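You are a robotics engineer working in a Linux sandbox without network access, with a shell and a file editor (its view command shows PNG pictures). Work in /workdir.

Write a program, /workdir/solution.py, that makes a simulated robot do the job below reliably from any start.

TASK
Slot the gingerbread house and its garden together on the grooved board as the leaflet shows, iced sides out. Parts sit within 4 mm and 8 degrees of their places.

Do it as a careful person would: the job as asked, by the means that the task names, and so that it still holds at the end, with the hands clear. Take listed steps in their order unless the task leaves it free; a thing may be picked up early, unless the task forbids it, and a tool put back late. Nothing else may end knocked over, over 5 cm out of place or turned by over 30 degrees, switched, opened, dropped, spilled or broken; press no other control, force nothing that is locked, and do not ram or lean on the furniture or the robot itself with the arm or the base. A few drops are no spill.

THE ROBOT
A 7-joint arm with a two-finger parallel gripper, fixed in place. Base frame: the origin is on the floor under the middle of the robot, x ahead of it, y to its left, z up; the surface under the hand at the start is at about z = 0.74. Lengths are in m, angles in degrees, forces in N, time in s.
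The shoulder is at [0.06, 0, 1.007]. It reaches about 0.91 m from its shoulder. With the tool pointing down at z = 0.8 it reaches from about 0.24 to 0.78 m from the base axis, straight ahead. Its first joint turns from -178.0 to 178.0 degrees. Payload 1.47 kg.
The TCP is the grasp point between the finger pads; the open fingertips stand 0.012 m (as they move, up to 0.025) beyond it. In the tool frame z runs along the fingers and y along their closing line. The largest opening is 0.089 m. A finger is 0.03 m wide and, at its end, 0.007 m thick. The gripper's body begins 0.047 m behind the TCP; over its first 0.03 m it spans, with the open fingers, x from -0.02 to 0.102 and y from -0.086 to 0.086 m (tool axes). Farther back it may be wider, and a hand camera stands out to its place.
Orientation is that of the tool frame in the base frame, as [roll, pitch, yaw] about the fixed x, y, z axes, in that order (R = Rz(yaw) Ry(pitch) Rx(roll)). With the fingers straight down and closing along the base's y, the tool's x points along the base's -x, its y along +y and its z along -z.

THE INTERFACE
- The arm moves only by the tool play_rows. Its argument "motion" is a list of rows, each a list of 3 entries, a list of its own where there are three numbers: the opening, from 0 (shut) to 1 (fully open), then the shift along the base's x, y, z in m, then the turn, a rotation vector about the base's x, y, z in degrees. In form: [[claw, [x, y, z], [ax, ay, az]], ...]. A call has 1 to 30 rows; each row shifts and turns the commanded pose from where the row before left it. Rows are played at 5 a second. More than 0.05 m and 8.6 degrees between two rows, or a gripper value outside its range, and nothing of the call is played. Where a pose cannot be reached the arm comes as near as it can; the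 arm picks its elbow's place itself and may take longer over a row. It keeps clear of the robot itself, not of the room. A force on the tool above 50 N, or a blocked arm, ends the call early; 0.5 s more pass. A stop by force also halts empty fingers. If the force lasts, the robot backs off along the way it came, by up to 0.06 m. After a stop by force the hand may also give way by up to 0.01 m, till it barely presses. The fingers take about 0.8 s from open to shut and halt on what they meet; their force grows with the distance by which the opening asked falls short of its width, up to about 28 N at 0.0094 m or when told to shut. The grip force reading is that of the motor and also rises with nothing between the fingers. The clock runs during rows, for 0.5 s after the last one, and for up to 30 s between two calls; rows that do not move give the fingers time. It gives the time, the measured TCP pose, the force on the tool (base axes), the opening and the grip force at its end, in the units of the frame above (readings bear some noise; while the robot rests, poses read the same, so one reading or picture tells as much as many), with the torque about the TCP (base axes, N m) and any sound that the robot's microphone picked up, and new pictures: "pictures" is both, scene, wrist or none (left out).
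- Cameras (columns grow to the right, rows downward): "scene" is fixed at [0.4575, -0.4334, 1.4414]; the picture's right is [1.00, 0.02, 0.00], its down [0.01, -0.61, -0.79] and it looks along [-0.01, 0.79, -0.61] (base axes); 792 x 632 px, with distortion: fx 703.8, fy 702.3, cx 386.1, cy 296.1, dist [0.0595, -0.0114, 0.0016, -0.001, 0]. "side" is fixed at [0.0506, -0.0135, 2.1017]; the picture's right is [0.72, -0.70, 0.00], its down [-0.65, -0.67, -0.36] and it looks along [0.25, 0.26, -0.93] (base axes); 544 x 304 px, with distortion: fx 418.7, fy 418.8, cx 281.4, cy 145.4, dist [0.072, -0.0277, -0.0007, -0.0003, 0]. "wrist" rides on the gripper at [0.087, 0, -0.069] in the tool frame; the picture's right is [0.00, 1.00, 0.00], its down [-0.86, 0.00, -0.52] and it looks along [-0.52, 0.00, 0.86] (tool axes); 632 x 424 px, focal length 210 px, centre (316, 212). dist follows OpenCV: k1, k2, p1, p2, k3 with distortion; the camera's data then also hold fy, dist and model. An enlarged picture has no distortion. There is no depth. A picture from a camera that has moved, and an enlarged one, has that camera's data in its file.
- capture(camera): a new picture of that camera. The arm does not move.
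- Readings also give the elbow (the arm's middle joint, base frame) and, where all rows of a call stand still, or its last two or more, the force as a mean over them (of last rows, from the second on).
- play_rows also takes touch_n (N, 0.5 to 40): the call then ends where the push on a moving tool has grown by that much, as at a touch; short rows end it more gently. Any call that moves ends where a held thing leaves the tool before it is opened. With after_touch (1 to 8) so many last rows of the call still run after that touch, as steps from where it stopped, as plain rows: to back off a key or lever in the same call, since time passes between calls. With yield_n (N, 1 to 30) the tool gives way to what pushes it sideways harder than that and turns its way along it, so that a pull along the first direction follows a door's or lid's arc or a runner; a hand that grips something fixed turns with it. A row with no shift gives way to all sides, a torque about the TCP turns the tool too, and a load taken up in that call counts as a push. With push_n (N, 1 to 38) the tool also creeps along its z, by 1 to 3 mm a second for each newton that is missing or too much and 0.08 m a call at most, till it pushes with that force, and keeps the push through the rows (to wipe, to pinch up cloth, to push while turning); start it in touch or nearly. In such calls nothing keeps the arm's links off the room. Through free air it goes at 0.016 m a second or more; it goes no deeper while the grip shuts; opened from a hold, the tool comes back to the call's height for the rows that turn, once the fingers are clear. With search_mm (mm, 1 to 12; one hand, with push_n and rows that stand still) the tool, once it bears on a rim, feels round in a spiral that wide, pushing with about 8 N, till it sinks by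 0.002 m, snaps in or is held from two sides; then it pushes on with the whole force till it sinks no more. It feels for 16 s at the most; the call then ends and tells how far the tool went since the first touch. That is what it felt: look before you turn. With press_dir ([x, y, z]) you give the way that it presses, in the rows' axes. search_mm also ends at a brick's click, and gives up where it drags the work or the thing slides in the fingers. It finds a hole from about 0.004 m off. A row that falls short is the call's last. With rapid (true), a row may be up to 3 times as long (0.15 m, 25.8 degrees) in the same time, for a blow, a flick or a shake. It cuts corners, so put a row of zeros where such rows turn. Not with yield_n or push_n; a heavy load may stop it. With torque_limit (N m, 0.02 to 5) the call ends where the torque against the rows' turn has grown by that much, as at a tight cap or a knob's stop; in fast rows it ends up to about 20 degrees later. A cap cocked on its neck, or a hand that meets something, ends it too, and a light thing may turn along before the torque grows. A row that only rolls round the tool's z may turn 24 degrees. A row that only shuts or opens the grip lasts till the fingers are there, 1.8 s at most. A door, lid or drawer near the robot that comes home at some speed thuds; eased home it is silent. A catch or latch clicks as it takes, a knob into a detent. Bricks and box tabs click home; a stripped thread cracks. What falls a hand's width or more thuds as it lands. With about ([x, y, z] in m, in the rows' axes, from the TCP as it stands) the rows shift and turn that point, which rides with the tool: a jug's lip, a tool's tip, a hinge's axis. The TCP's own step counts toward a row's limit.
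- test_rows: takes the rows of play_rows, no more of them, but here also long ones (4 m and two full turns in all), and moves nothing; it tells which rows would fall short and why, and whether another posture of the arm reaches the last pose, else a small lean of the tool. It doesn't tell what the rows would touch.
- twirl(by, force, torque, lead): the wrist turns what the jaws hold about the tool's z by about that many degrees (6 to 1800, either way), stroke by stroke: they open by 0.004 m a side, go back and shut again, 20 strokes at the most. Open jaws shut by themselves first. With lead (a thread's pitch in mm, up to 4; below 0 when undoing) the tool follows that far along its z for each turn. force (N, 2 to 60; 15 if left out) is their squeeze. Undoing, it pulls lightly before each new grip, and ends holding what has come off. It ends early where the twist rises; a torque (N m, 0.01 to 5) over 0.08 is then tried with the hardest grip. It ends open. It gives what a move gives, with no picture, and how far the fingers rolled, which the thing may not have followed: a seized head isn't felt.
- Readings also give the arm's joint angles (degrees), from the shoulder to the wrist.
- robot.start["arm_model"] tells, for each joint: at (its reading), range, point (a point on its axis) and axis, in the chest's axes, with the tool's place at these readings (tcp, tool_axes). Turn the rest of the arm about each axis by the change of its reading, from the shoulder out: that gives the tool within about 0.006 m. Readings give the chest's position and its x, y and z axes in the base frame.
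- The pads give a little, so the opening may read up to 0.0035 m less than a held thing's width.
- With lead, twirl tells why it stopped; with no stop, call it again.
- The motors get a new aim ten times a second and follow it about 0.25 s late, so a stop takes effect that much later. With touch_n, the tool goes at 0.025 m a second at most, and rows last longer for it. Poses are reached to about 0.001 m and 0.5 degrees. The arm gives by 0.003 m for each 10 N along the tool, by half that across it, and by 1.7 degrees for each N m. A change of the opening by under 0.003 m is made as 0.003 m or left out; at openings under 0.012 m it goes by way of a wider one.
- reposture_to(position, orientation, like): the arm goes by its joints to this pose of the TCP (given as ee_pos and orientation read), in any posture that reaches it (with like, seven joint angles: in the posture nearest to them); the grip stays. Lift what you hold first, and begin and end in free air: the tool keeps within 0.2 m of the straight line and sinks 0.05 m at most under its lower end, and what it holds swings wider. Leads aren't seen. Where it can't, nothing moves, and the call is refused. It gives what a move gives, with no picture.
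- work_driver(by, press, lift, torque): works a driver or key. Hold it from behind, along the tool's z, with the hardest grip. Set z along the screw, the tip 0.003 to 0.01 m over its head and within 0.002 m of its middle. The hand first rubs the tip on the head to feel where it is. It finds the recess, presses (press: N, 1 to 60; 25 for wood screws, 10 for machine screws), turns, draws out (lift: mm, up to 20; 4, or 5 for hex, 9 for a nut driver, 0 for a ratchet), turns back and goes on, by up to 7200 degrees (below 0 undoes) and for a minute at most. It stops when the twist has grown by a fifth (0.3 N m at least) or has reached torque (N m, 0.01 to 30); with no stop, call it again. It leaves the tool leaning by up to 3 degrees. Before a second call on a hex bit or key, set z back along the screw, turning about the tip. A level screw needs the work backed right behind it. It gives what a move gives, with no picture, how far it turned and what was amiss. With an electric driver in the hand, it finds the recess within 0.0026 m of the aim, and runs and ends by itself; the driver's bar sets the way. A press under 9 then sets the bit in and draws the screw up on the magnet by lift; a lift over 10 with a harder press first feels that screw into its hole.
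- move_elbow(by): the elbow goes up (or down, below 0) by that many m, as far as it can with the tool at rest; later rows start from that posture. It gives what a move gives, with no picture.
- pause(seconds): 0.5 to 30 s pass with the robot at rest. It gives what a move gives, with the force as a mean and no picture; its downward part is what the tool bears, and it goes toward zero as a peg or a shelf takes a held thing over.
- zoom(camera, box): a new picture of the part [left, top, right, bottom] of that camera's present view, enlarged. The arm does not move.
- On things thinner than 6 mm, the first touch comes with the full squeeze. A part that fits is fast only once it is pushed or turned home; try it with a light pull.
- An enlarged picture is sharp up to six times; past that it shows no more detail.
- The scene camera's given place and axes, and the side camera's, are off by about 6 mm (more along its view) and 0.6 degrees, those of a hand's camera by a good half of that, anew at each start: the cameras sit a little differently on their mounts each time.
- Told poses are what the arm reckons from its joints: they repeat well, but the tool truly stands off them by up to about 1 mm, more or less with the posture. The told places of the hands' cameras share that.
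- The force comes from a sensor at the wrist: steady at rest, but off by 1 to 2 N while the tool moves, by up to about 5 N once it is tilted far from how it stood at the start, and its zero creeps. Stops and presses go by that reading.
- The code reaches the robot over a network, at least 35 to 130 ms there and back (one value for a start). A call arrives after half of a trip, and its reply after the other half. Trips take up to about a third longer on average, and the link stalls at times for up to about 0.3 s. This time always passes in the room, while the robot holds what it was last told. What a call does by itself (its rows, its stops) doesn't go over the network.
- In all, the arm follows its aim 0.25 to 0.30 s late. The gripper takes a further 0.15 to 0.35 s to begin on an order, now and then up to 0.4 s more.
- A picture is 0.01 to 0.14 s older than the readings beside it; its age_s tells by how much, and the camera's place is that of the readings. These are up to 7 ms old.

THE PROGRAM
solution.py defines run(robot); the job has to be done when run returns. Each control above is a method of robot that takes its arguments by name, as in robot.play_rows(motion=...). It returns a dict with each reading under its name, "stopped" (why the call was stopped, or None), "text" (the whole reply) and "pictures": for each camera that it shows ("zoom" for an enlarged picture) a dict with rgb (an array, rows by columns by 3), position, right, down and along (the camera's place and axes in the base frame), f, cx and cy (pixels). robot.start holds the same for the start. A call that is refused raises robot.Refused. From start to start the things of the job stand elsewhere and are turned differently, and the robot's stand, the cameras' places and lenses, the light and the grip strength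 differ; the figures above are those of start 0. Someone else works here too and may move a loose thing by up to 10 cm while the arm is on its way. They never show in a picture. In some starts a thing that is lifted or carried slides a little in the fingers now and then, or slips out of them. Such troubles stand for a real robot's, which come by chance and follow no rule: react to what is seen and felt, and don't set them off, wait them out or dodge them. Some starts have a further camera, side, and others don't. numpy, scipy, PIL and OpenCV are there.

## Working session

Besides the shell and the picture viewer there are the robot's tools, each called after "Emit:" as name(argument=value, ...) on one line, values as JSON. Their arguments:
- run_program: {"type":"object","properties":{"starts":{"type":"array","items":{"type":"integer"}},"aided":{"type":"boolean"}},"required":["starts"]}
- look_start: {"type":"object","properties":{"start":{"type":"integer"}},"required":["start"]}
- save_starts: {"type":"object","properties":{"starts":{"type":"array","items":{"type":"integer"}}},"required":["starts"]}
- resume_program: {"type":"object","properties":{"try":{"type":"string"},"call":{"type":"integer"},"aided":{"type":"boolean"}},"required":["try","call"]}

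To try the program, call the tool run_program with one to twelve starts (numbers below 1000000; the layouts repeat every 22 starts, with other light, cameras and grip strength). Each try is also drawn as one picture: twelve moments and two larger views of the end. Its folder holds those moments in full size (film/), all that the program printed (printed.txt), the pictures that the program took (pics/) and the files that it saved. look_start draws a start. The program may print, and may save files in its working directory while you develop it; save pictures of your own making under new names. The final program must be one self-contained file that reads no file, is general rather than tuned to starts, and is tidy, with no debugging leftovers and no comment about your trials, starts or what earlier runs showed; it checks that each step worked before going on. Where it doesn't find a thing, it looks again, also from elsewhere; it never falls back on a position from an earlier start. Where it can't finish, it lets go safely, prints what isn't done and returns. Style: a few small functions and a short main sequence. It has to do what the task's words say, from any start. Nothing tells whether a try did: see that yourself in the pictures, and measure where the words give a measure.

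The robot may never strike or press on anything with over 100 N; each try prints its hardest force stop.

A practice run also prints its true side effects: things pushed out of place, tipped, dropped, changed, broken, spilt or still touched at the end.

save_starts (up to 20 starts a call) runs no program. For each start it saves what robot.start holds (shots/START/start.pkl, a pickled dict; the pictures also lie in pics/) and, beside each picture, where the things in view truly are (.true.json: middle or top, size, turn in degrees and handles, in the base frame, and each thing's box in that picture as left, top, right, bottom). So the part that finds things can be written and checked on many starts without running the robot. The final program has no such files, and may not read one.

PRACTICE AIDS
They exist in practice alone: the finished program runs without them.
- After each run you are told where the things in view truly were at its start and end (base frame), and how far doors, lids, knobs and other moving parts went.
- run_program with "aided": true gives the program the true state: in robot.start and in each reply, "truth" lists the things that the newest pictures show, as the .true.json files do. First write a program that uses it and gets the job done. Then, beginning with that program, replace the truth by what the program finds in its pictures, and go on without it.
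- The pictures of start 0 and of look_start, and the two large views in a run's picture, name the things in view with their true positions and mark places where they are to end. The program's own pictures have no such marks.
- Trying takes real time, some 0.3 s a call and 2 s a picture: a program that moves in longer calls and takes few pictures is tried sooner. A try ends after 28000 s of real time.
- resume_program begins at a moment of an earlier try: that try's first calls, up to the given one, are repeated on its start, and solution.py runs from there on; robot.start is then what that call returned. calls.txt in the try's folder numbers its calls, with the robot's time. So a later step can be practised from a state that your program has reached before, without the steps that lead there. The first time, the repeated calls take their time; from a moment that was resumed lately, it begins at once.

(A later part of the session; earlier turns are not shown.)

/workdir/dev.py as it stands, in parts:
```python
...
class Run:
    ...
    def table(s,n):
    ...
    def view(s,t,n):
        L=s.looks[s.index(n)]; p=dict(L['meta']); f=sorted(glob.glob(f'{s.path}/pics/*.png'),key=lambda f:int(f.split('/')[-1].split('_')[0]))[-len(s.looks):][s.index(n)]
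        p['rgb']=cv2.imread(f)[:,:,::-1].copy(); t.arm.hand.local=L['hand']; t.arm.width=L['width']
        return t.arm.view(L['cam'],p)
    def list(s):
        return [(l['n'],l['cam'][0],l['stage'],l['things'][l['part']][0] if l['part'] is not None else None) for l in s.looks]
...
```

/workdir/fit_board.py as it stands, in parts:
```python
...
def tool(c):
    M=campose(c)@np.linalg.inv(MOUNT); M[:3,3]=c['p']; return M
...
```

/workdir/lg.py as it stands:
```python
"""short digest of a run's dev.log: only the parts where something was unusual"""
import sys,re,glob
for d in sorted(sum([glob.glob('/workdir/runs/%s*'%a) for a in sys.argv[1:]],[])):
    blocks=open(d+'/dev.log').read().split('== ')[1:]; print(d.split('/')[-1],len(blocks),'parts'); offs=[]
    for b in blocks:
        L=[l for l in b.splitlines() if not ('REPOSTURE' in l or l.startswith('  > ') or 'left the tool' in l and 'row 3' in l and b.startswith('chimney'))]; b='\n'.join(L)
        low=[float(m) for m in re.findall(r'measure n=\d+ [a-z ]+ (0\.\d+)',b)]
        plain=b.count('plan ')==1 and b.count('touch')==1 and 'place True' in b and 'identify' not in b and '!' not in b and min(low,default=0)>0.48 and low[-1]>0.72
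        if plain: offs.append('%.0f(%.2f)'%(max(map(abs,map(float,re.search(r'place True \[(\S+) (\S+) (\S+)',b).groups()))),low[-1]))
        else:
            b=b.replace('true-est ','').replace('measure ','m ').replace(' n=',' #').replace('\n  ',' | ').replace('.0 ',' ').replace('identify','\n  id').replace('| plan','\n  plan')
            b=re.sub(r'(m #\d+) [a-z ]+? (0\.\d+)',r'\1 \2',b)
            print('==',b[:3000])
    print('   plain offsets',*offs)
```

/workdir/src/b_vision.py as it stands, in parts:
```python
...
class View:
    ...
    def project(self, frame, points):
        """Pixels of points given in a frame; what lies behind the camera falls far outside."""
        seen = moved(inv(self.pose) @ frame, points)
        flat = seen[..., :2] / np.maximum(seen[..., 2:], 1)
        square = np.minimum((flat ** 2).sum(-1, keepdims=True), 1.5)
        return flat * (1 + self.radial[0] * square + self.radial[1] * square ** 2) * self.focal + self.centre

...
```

```bash
cd /workdir; python3 - <<'EOF'
s=open('lg.py').read()
s=s.replace("print('==',b[:3000])","""b=re.sub(r'(\\| (touch #\\d+|pressed) \\[[^]]*\\] ){5,}',lambda m:'| touch x%d last %s'%(m[0].count('touch'),m[1][2:]),b)
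            b=re.sub(r'\\| (m #\\d+ 0\\.[6-9]\\d) \\[-?[01](\\.\\d)? -?[01](\\.\\d)? -?[01](\\.\\d)?\\] yaw -?(0|1|179|180) tilt \\d+ ','',b)
            b=re.sub(r'stopped in row \\d+: the held thing left the tool[^[]*','LEFT ',b); b=re.sub(r' t \\d+\\.?\\d* ',' ',b); b=re.sub(r'(place True) \\[.*?\\]',r'\\1',b)
            print('==',b[:3000])""")
open('lg.py','w').write(s)
EOF
python3 lg.py 033 | cut -c1-600
```

```text
033_start22 12 parts
== chimney #157 
  plan F0 > board 0 depth 10 | m #160 0.88 [-2.2 -0.3 0.2] yaw -180 tilt 0 | held #163 w 34.3/36 |  ! 165 None ['heard: thud'] | LET FALL at [380 476 958] | 
  id #183 chimney True 0.96 [371 507 763] [371 507 740] normal [-0.71 -0.70 -0.00] [-1 2 0.3] yaw -180 tilt 0 | review #183 6 
  plan F0 > board 0 depth 10 | held #189 w 34.8/36 | no touch #194 [-0.1 -0.2 -2.3 0.1 0.1 0.2] | in place True
== short tree #204 
  plan F20 > board 20 depth 12 | m #207 0.30 [0.8 -2.3 0.0] yaw 0 tilt 0 | m #207 0.88 [-0.5 -2.6 0.0] yaw 1 tilt 0 | 
  id #223 short tree True 0.87 [618 92 784] [619 91 750] normal [0.71 0.70 0.00] [-1.4 -2.1 -1.8] yaw 0 tilt 0 
  plan F20 > board 20 depth 12 | m #226 0.42 [-1.4 -2.1 -1.8] yaw 0 tilt 0 | 
  id #242 short tree True 0.84 [619 92 783] [619 92 751] normal [0.71 0.70 0.02] [-1.2 -2.6 -2.7] yaw 0 tilt 0 
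  plan F20 > board 20 depth 12 | m #245 0.42 [-1.2 -2.6 -2.7] yaw 0 tilt 0 | 
  id #261 short tree True 0.88 [618 92 784] [619 92 750] normal [0.71 0.70 0.02] [-0.9 -2.5 -2.0] yaw 1 tilt 0 
  plan F10 > board 10 depth 12 | m #264 0.42 [-0.9 -2.5 -2.0] yaw 1 tilt 0 | 
  id #280 short tree True 0.84 [618 93 784] [619 93 750] normal [0.71 0.70 0.02] [-0.7 -2.8 -2.3] yaw 0 tilt 0 | 
  id #297 short tree True 0.85 [618 93 785] [619 93 751] normal [0.71 0.70 0.02] [-1 -2.8 -2.5] yaw 0 tilt 0 | review #297 2 
  plan F20 > board 20 depth 12 | m #300 0.49 [-0.8 -2.6 -2.5] yaw 0 tilt 0 | held #303 w 5.3/7 |  ! 305 None ['heard: thud'] | LET FALL at [447 167 901] | 
  id #323 short tree True 0.78 [487 78 771] [488 79 739] normal [1.00 -0.01 0.01] [-0 0.8 0.8] yaw -0 tilt 0 | review #323 9 
  plan F10 > board 10 depth 12 | held #331 w 5.3/7 | m #334 0.65 [-3.8 -0.7 1.3] yaw -1 tilt 0 | touch #337 [0.6 0.4 -1.3 0.1 -0.1 0.0] | in place True
== tall tree #347 
  plan F0 > board 0 depth 67 | m #350 0.63 [-0.5 -2.5 0.0] yaw 0 tilt 0 | held #353 w 6.0/7 |  ! 355 None ['heard: thud'] | LET FALL at [488 165 923] | 
  id #373 tall tree True 0.83 [621 80 768] [596 123 765] normal [-0.02 -0.05 -1.00] [2 3.2 -0.5] yaw 0 tilt 90 | review #373 9 
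  plan E32 > None 30 depth 0 | m #376 0.89 [2.4 2.6 -0.3] yaw 0 tilt 90 | reach #379 True [0.6 0.2 1.5] | held #381 w 47.6/52 | touch #387 [0.6 -3 -0.4 -0 -0.2 0.2] | m #398 0.87 [-2.3 2 -0.5] yaw 0 tilt 90 | in place False [-493.5 -12.3 -54.3 -34.8 -106.2 106.7] 
  plan E20 > rack 65 depth 12 | m #401 0.81 [-2.2 0.8 -0.2] yaw 0 tilt 90 | reach #404 True [-0.7 -0.4 -3.3] | held #406 w 47.3/52 | m #410 0.85 [-0.5 -5.5 0.9] yaw -1 tilt 6 | no touch #414 [0.1 0.9 -1.2 0.1 -0.2 0.1] | m #424 0.85 [0.5 -2.2 -3.0] yaw 1 tilt 0 | in place False [248.2 300.5 -1.3 -0.5 0 7.4] 
  plan F0 > board 0 depth 67 | m #427 0.73 [-2.4 -1.7 -2.9] yaw 1 tilt 0 | held #430 w 5.6/7 | m #432 0.93 [-1.6 -1.4 -2.3] yaw -0 tilt 0 | touch #436 [0.1 0.4 1.5 -0.2 0.1 0.1] | pressed [0.1 0.9 1.5 -0 -0 0.0] | m #447 0.85 [0.3 -2.1 -0.3] yaw 0 tilt 0 | in place True
== fence #447 
  plan F10 > board 11 depth 12 | m #450 0.74 [3.5 -2.7 0.1] yaw 0 tilt 0 | held #453 w 5.6/7 | LET FALL at [337 462 852] | 
  id #473 fence True 0.92 [292 464 761] [293 465 738] normal [-0.06 -1.00 -0.02] [1.3 1.4 1.7] yaw 180 tilt 0 | review #473 6 
  plan F9 > board 11 depth 12 | held #479 w 5.6/7 | m #481 0.65 [0.9 0.8 -2.2] yaw -180 tilt 6 | touch #484 [-0.2 0.3 3.4 -0.1 -0.1 -0.2] | pressed [0.3 0 2.6 -0.3 -0.9 -0.1] | m #495 0.87 [1.6 0.8 2.6] yaw 180 tilt 0 | in place False [-1 0.7 -3.3 1.1 0.1 0.6] 
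  plan F10 > board 11 depth 12 | m #498 0.71 [1.5 1.4 2.6] yaw 180 tilt 0 | held #501 w 5.6/7 | m #503 0.72 [1.8 0.9 2.2] yaw -180 tilt 4 | no touch #506 [0.3 -0.4 -3.2 0.1 0.1 0.2] | m #516 0.91 [1.3 0.3 2.7] yaw -180 tilt 0 | in place True
== fence #516 
  plan F10 > board 11 depth 12 | m #519 0.63 [-0.9 -2.6 0.0] yaw 0 tilt 0 | held #522 w 6.0/7 |  ! 524 None ['heard: thud'] | LET FALL at [316 363 835] | 
  id #542 fence True 0.84 [333 371 765] [333 372 750] normal [0.60 -0.80 -0.01] [1.2 -0 0.1] yaw -180 tilt 0 | review #542 10
   plain offsets 1(0.94) 1(0.90) 2(0.96) 1(0.96) 2(0.95) 1(0.96) 2(0.89)
033_start24 8 parts
== chimney #155 
  plan F0 > board 0 depth 10 | held #161 w 34.4/36 |  ! 163 None ['heard: thud'] | LET FALL at [307 369 956] | 
  id #181 chimney True 0.97 [305 457 769] [305 458 748] normal [0.45 0.89 0.00] [-1.2 -0.3 0.2] yaw 0 tilt 0 | review #181 7 
  plan F10 > board 10 depth 10 | held #195 w 34.4/36 | touch #200 [0.3 -0 0.9 -0.1 -0.3 -0.1] | in place True
== short tree #210 
  plan F20 > board 20 depth 12 | m #213 0.53 [0.5 0 -0.0] yaw 1 tilt 0 | held #216 w 6.4/7 |  ! 218 None ['heard: thud'] | LET FALL at [586 174 921] | 
  id #236 short tree True 0.97 [529 181 761] [525 214 763] normal [-0.18 -0.14 0.97] [-0.3 -0.1 -0.9] yaw -180 tilt 98 | review #236 8 
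  plan E38 > board 60 depth 12 |  ! 238 None ['heard: thud, thud'] | reach #242 True [-1.2 0.1 -0.8] | 
  id #262 short tree False 0.28 [357 174 768] [522 215 775] normal [-0.17 -0.14 0.98] [-127.4 240.8 -39.7] yaw -66 tilt 48 | 
  id #278 short tree False 0.30 [362 180 768] [522 215 775] normal [-0.17 -0.14 0.98] [-129 240.7 -42.9] yaw -65 tilt 48 | m #286 0.01 [-109.9 244.6 10.4] yaw -75 tilt 48 | m #294 0.01 [-166.7 21.6 209.9] yaw -98 tilt 34
   plain offsets 0(0.95) 0(0.96) 1(0.96) 1(0.97) 1(0.99) 0(0.93)
033_start25 12 parts
== roof #129 
  plan F0 > board 14 depth 10 | held #135 w 5.3/7 |  ! 136 LEFT [] | iced -0.031 | 
  id #153 roof True 0.93 [551 -335 789] [551 -334 832] normal [0.95 0.33 0.00] [0.4 -0.3 -0.6] yaw -180 tilt 0 | review #153 2 
  plan F0 > board 14 depth 10 | held #159 w 5.3/7 |  ! 160 LEFT ['heard: thud'] | iced 0.363 | 
  id #177 roof True 0.98 [575 -157 760] [590 -118 765] normal [-0.10 0.18 -0.98] [0.1 0.3 -0.3] yaw 180 tilt 83 | review #177 5 
  plan E37 > rack 40 depth 12 | reach #184 True [-1.7 0.7 1.0] | held #186 w 80.1/85 | m #189 0.84 [1.8 -7.3 -0.5] yaw 180 tilt 90 | touch #192 [8.9 -1 -0.2 -0.2 -0.1 0.0] | touch #195 [8.9 1.6 0.1 -0.2 -0.1 0.0] | touch #198 [8.7 -4 -0.6 -0.2 -0.1 0.0] | no touch #201 [-2.2 6.4 -0.4 -0.2 -0.1 0.0] | m #211 0.11 [-1.8 14.5 -0.9] yaw -180 tilt 90 | iced -0.064 | 
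  id #227 roof True 0.90 [431 249 815] [431 207 815] normal [-0.95 0.00 -0.31] [0.2 -0.1 -0.1] yaw -0 tilt 90 | review #227 4 | in place False [77.4 219.8 161.9 -19.7 51 54.8] 
  plan F43 > board 52 depth 10 | held #233 w 5.6/7 | no touch #239 [-0.8 0.4 1.3 0.1 0.2 -0.0] | in place True
== tall tree #293 
  plan F0 > board 0 depth 67 | held #299 w 6.0/7 | LET FALL at [475 -272 907] | 
  id #319 tall tree True 0.92 [409 -208 760] [434 -247 775] normal [0.84 0.54 -0.01] [-0.8 0.4 -0.0] yaw 1 tilt 107 | review #319 4 
  plan F47 > rack 60 depth 12 | m #323 0.92 [-0.7 0.2 0.1] yaw 2 tilt 107 | held #326 w 6.0/7 | touch #332 [-0.3 -0.1 -0.4 0 0.2 -0.1] | m #342 0.23 [-0.3 -15.5 -2.5] yaw -0 tilt 15 | 
  id #358 tall tree True 0.85 [560 -329 798] [548 -334 751] normal [-0.91 -0.32 0.26] [0.4 -0.8 -1.8] yaw -0 tilt 15 | review #358 0 | in place False [-118.1 -188.6 -1.5 12.7 10.2 78.9] 
  plan F15 > board 0 depth 67 | held #364 w 6.0/7 | touch #370 [0.3 0.2 1.7 -0.1 -0.2 0.2] | pressed [-0.7 1 1.7 -0 0.1 0.3] | in place True
== fence #402 
  plan F10 > board 11 depth 12 | held #408 w 6.0/7 | LET FALL at [425 -114 836] | 
  id #428 fence True 0.79 [413 -128 764] [414 -127 784] normal [0.88 0.47 -0.02] [0.9 0.4 -4.0] yaw 180 tilt 0 | review #428 10 
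  plan F9 > None 31 depth 0 | m #431 0.87 [1 0.5 -4.1] yaw 180 tilt 0 | held #434 w 6.0/7 | no touch #439 [-0.3 -0.1 1.4 -0.2 0.4 0.3] | m #449 0.44 [-0.1 -0.5 -5.0] yaw -179 tilt 90 | 
  id #465 fence True 0.98 [390 405 744] [390 424 744] normal [0.00 0.00 1.00] [-0.4 -0.5 -0.4] yaw 0 tilt 90 | review #465 1 | in place False [-450.3 223.7 -25.4 81 46.7 46.8] 
  plan E45 > board 40 depth 12 | reach #471 True [0.5 -0.3 -1.0] | held #473 w 60.0/64 | touch #481 [-0.4 0.5 8.5 -0.1 -0.2 -0.1] | touch #484 [-0.3 3 -0.2 -0.1 -0.2 -0.1] | in place True
   plain offsets 2(0.83) 1(0.80) 2(0.98) 2(0.97) 1(0.97) 0(0.90) 1(0.93) 1(0.94) 1(0.89)
033_start29 8 parts
== chimney #154 
  plan F10 > board 10 depth 10 | held #162 w 34.3/36 | LET FALL at [449 127 958] | 
  id #190 chimney True 0.98 [636 397 764] [635 397 740] normal [-0.95 0.32 0.00] [-0 -0.6 0.3] yaw -0 tilt 0 | review #190 7 
  plan F10 > board 10 depth 10 | held #196 w 22.8/24 | no touch #201 [-0.2 -0.7 -1.8 -0 0.2 -0.0] | in place True
== short tree #211 
  plan F20 > board 20 depth 12 | held #218 w 6.0/7 | LET FALL at [537 199 967] | 
  id #238 short tree True 0.91 [599 214 774] [572 198 784] normal [0.52 -0.86 0.00] [0.2 0.1 0.8] yaw 180 tilt 108 | review #238 7 
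  plan F2 > None 30 depth 0 | held #244 w 6.0/7 | no touch #249 [-0.9 -0.6 0.7 -0.1 -0.4 -0.4] | m #259 0.27 [14.9 -0.5 -5.8] yaw -178 tilt 90 | 
  id #275 short tree True 0.92 [466 -349 746] [475 -317 744] normal [0.00 0.00 -1.00] [-0.4 0.5 0.2] yaw -0 tilt 90 | review #275 2 | in place False [-504.7 -303.2 -39.5 -57 -85.8 85.9] 
  plan E0 > None 0 depth 0 | reach #281 True [-0.3 0.3 -1.0] | held #283 w 46.8/52 | no touch #289 [-0 2.8 -0.5 0.3 0 0.1] | in place False [-519 -293.8 -39.5 -83.4 40.3 -40.4] 
  plan E25 > board 65 depth 12 | reach #305 True [-0.6 1.1 -0.2] | 
  id #325 short tree True 0.90 [375 -326 744] [374 -359 744] normal [0.00 -0.00 1.00] [-0.2 -0.5 -0.8] yaw 180 tilt 90 | review #325 1 
  plan E25 > board 65 depth 12 | reach #331 True [-0.6 0.3 -1.0] |  ! 332 LEFT [] | 
  id #352 short tree True 0.91 [376 -328 744] [375 -362 744] normal [-0.00 -0.00 1.00] [-0.4 -0.5 -0.4] yaw 180 tilt 90 | review #352 1 
  plan E35 > board 55 depth 12 | reach #358 True [-0.3 1 -0.2] |  ! 360 LEFT [] | 
  id #377 short tree True 0.89 [376 -331 745] [376 -364 744] normal [0.00 -0.00 1.00] [0.3 -0.5 -0.2] yaw 179 tilt 90 | review #377 1 
  plan E25 > board 65 depth 12 | reach #383 True [-0.1 0.5 -0.7] | 
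  id #402 short tree True 0.90 [376 -332 745] [376 -365 744] normal [-0.00 0.00 1.00] [-0.4 -0.5 -0.4] yaw -180 tilt 90 | review #402 1 
  plan E25 > board 65 depth 12 | reach #408 True [-0.1 0.4 -0.7] | 
  id #428 short tree True 0.95 [377 -333 744] [377 -366 744] normal [-0.00 -0.00 1.00] [-0 -0.5 -0.0] yaw -180 tilt 90 | review #428 1 
  plan E35 > board 55 depth 12 | reach #434 True [-0.2 -0 -0.5] | m #461 0.01 [80.8 232.6 87.6] yaw 43 tilt 47 | m #469 0.01 [-155.3 75 207.3] yaw -116 tilt 43
   plain offsets 2(0.90) 2(0.79) 1(0.97) 2(0.90) 2(0.99) 1(0.89)
033_start30 0 parts
   plain offsets
033_start32 8 parts
== wall #101 
  plan F0 > board 0 depth 100 | held #107 w 6.1/7 | m #109 0.48 [1.4 -0.5 -11.6] yaw 0 tilt 0 | touch #113 [0.2 -0.2 49.5 -0 0.3 -0.0] | touch #116 [-2.2 0 10.6 -0 0.2 -0.0] | pressed [-1.5 0.2 10.6 -0 0.2 -0.0] | in place True
== roof #151 
  plan F0 > board 14 depth 10 | held #157 w 6.1/7 | m #159 0.38 [0.4 0.4 -0.1] yaw 0 tilt 14 | m #159 0.38 [0.4 0.4 -0.1] yaw 0 tilt 14 | recognise board True [483.2 418.6 750.2] | m #161 0.42 [0.4 0.1 0.1] yaw 0 tilt 14 | m #161 0.42 [0.4 0.1 0.1] yaw 0 tilt 14 | recognise board True [483 418.8 750.2] | m #163 0.40 [0.4 0.1 0.2] yaw 0 tilt 14 | m #163 0.40 [0.4 0.1 0.2] yaw 0 tilt 14 | recognise board True [483.1 418.8 750.2] | m #165 0.40 [0.2 0.1 0.3] yaw -0 tilt 14 | m #165 0.40 [0.2 0.1 0.3] yaw -0 tilt 14 | recognise board True [483.3 418.7 750.2] | iced -0.248 | 
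  id #184 roof True 0.96 [496 443 855] [478 467 885] normal [-0.42 0.57 -0.71] [0.1 0.1 0.1] yaw 180 tilt 45 | review #184 5
== chimney #184 
  plan F10 > board 10 depth 10 | held #190 w 34.4/36 |  ! 192 None ['heard: thud'] | LET FALL at [457 527 958] | 
  id #210 chimney True 0.98 [346 573 756] [348 591 752] normal [-0.00 0.00 1.00] [0.2 -0 0.2] yaw -0 tilt 90 | review #210 6 | no plan | drag tilt 20 [50 87 0] | 
  id #231 chimney True 0.98 [397 664 753] [398 685 752] normal [0.00 0.00 1.00] [0.1 -0 0.1] yaw -0 tilt 90 | in place False [-203.2 26.9 -150.6 83.8 38.7 38.7] 
  plan F40 > board 50 depth 10 | held #237 w 34.4/36 | no touch #242 [0.3 -0.4 -1 -0.1 -0.2 0.1] | in place True
== short tree #252 
  plan F20 > board 20 depth 12 | held #258 w 6.1/7 |  ! 260 None ['heard: thud'] | LET FALL at [592 236 922] | 
  id #278 short tree True 0.92 [638 125 776] [613 134 778] normal [-0.22 -0.74 0.63] [-0.6 0.1 -0.1] yaw -179 tilt 104 | review #278 2 | m #286 0.51 [-0.7 -0.5 0.4] yaw -0 tilt 10 | 
  id #302 tall tree True 0.84 [646 150 798] [642 142 749] normal [0.39 0.90 -0.18] [-0.5 -0.9 -0.6] yaw -1 tilt 10 | no plan | drag tilt 0 [95 -30 -34] | 
  id #323 short tree True 0.92 [644 117 771] [616 133 776] normal [-0.19 -0.73 0.66] [-0.3 0.8 -0.0] yaw -179 tilt 103 | in place False [239.9 -94.7 -15.6 110.8 75.7 103.7] | no plan | drag tilt 20 [-103 64 -32] | 
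  id #346 short tree True 0.90 [620 139 770] [591 151 766] normal [0.19 0.40 -0.90] [0.2 -0.4 -0.3] yaw 0 tilt 87 | in place False [209.7 -100.8 -16.5 -66.1 59.5 -25.2] | no plan
   plain offsets 1(0.77) 1(0.95) 2(0.97) 2(0.94)
```

```bash
cd /workdir && cat runs/033_start30/dev.log; cat > t_v.py <<'EOF'
from dev import *
r=Run('033_start30'); print(r.list()); ims=[]
t,_=r.table(r.looks[-1]['n']); c=np.array([642,102,762.])
for l in r.looks[:3]+r.looks[8:13]:
    v=r.view(t,l['n']); p=v.project(np.eye(4),c).astype(int); x0,y0=np.clip(p-50,0,v.size-100)
    ims.append(np.vstack([cv2.resize(v.rgb[y0:y0+100,x0:x0+100].astype(np.uint8),None,fx=2,fy=2),cv2.resize((np.dstack([v.maps[k] for k in ('brown','white','table')])[y0:y0+100,x0:x0+100]*255).astype(np.uint8),None,fx=2,fy=2)]))
cv2.imwrite('pics/v.png',np.hstack(ims)[:,:,::-1])
EOF
python3 t_v.py
```

```text
drops {6: 0.63, 10: 0.69, 11: 0.73}
  recognise rack False [0.0 0.0 748.0]
  recognise leaflet False [0.0 0.0 740.0]
  recognise leaflet False [0.0 0.0 740.0]
  recognise leaflet False [0.0 0.0 740.0]
  recognise chimney False [0.0 0.0 740.0]
  recognise chimney False [0.0 0.0 740.0]
  recognise chimney False [0.0 0.0 740.0]
  recognise chimney False [0.0 0.0 740.0]
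[(3, 'w', None, None), (5, 'w', None, None), (7, 'w', None, None), (8, 's', None, None), (10, 'w', None, None), (12, 'w', None, None), (14, 'w', None, None), (16, 'w', None, None), (19, 'w', None, None), (21, 'w', None, None), (23, 'w', None, None), (25, 'w', None, None), (27, 'w', None, None), (29, 'w', None, None), (31, 'w', None, None), (33, 'w', None, None), (35, 'w', None, None), (37, 'w', None, None), (39, 'w', None, None), (41, 'w', None, None), (43, 'w', None, None), (45, 'w', None, None), (47, 'w', None, None), (49, 'w', None, None), (51, 'w', None, None), (53, 'w', None, None), (55, 'w', None, None), (57, 'w', None, None), (59, 'w', None, None)]
```

View /workdir/pics/v.png

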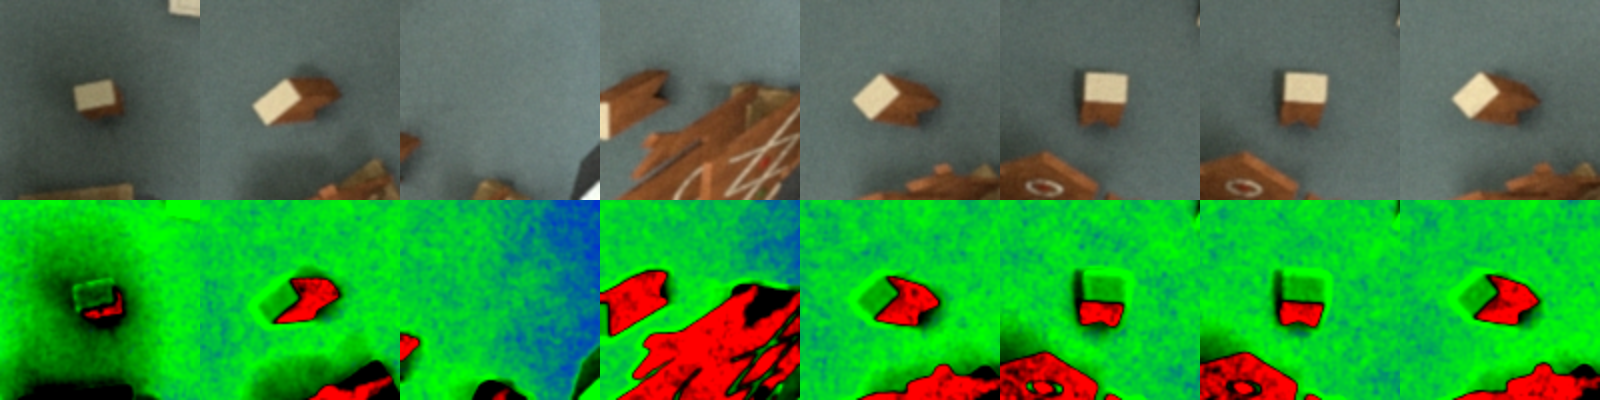

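Emit:
save_starts(starts=[22,23,24,25,26,27,28,29,30,31,32,44,45,46,47,48,49,50,51,52])

```text
shots/22: start.pkl, pics/000_scene.true.json, pics/000_wrist.true.json, pics/000_side.true.json
shots/23: start.pkl, pics/000_scene.true.json, pics/000_wrist.true.json, pics/000_side.true.json
shots/24: start.pkl, pics/000_scene.true.json, pics/000_wrist.true.json, pics/000_side.true.json
shots/25: start.pkl, pics/000_scene.true.json, pics/000_wrist.true.json, pics/000_side.true.json
shots/26: start.pkl, pics/000_scene.true.json, pics/000_wrist.true.json, pics/000_side.true.json
shots/27: start.pkl, pics/000_scene.true.json, pics/000_wrist.true.json, pics/000_side.true.json
shots/28: start.pkl, pics/000_scene.true.json, pics/000_wrist.true.json, pics/000_side.true.json
shots/29: start.pkl, pics/000_scene.true.json, pics/000_wrist.true.json, pics/000_side.true.json
shots/30: start.pkl, pics/000_scene.true.json, pics/000_wrist.true.json, pics/000_side.true.json
shots/31: start.pkl, pics/000_scene.true.json, pics/000_wrist.true.json, pics/000_side.true.json
shots/32: start.pkl, pics/000_scene.true.json, pics/000_wrist.true.json, pics/000_side.true.json
shots/44: start.pkl, pics/000_scene.true.json, pics/000_wrist.true.json, pics/000_side.true.json
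shots/45: start.pkl, pics/000_scene.true.json, pics/000_wrist.true.json, pics/000_side.true.json
shots/46: start.pkl, pics/000_scene.true.json, pics/000_wrist.true.json, pics/000_side.true.json
shots/47: start.pkl, pics/000_scene.true.json, pics/000_wrist.true.json, pics/000_side.true.json
shots/48: start.pkl, pics/000_scene.true.json, pics/000_wrist.true.json, pics/000_side.true.json
shots/49: start.pkl, pics/000_scene.true.json, pics/000_wrist.true.json, pics/000_side.true.json
shots/50: start.pkl, pics/000_scene.true.json, pics/000_wrist.true.json, pics/000_side.true.json
shots/51: start.pkl, pics/000_scene.true.json, pics/000_wrist.true.json, pics/000_side.true.json
shots/52: start.pkl, pics/000_scene.true.json, pics/000_wrist.true.json, pics/000_side.true.json
```

Emit:
save_starts(starts=[53,54,66,67,68,69,70,71,72,73,74,75,76,88,89,90,91,92,93,94])

```text
shots/53: start.pkl, pics/000_scene.true.json, pics/000_wrist.true.json, pics/000_side.true.json
shots/54: start.pkl, pics/000_scene.true.json, pics/000_wrist.true.json, pics/000_side.true.json
shots/66: start.pkl, pics/000_scene.true.json, pics/000_wrist.true.json, pics/000_side.true.json
shots/67: start.pkl, pics/000_scene.true.json, pics/000_wrist.true.json, pics/000_side.true.json
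shots/68: start.pkl, pics/000_scene.true.json, pics/000_wrist.true.json, pics/000_side.true.json
shots/69: start.pkl, pics/000_scene.true.json, pics/000_wrist.true.json, pics/000_side.true.json
shots/70: start.pkl, pics/000_scene.true.json, pics/000_wrist.true.json, pics/000_side.true.json
shots/71: start.pkl, pics/000_scene.true.json, pics/000_wrist.true.json, pics/000_side.true.json
shots/72: start.pkl, pics/000_scene.true.json, pics/000_wrist.true.json, pics/000_side.true.json
shots/73: start.pkl, pics/000_scene.true.json, pics/000_wrist.true.json, pics/000_side.true.json
shots/74: start.pkl, pics/000_scene.true.json, pics/000_wrist.true.json, pics/000_side.true.json
shots/75: start.pkl, pics/000_scene.true.json, pics/000_wrist.true.json, pics/000_side.true.json
shots/76: start.pkl, pics/000_scene.true.json, pics/000_wrist.true.json, pics/000_side.true.json
shots/88: start.pkl, pics/000_scene.true.json, pics/000_wrist.true.json, pics/000_side.true.json
shots/89: start.pkl, pics/000_scene.true.json, pics/000_wrist.true.json, pics/000_side.true.json
shots/90: start.pkl, pics/000_scene.true.json, pics/000_wrist.true.json, pics/000_side.true.json
shots/91: start.pkl, pics/000_scene.true.json, pics/000_wrist.true.json, pics/000_side.true.json
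shots/92: start.pkl, pics/000_scene.true.json, pics/000_wrist.true.json, pics/000_side.true.json
shots/93: start.pkl, pics/000_scene.true.json, pics/000_wrist.true.json, pics/000_side.true.json
shots/94: start.pkl, pics/000_scene.true.json, pics/000_wrist.true.json, pics/000_side.true.json
```

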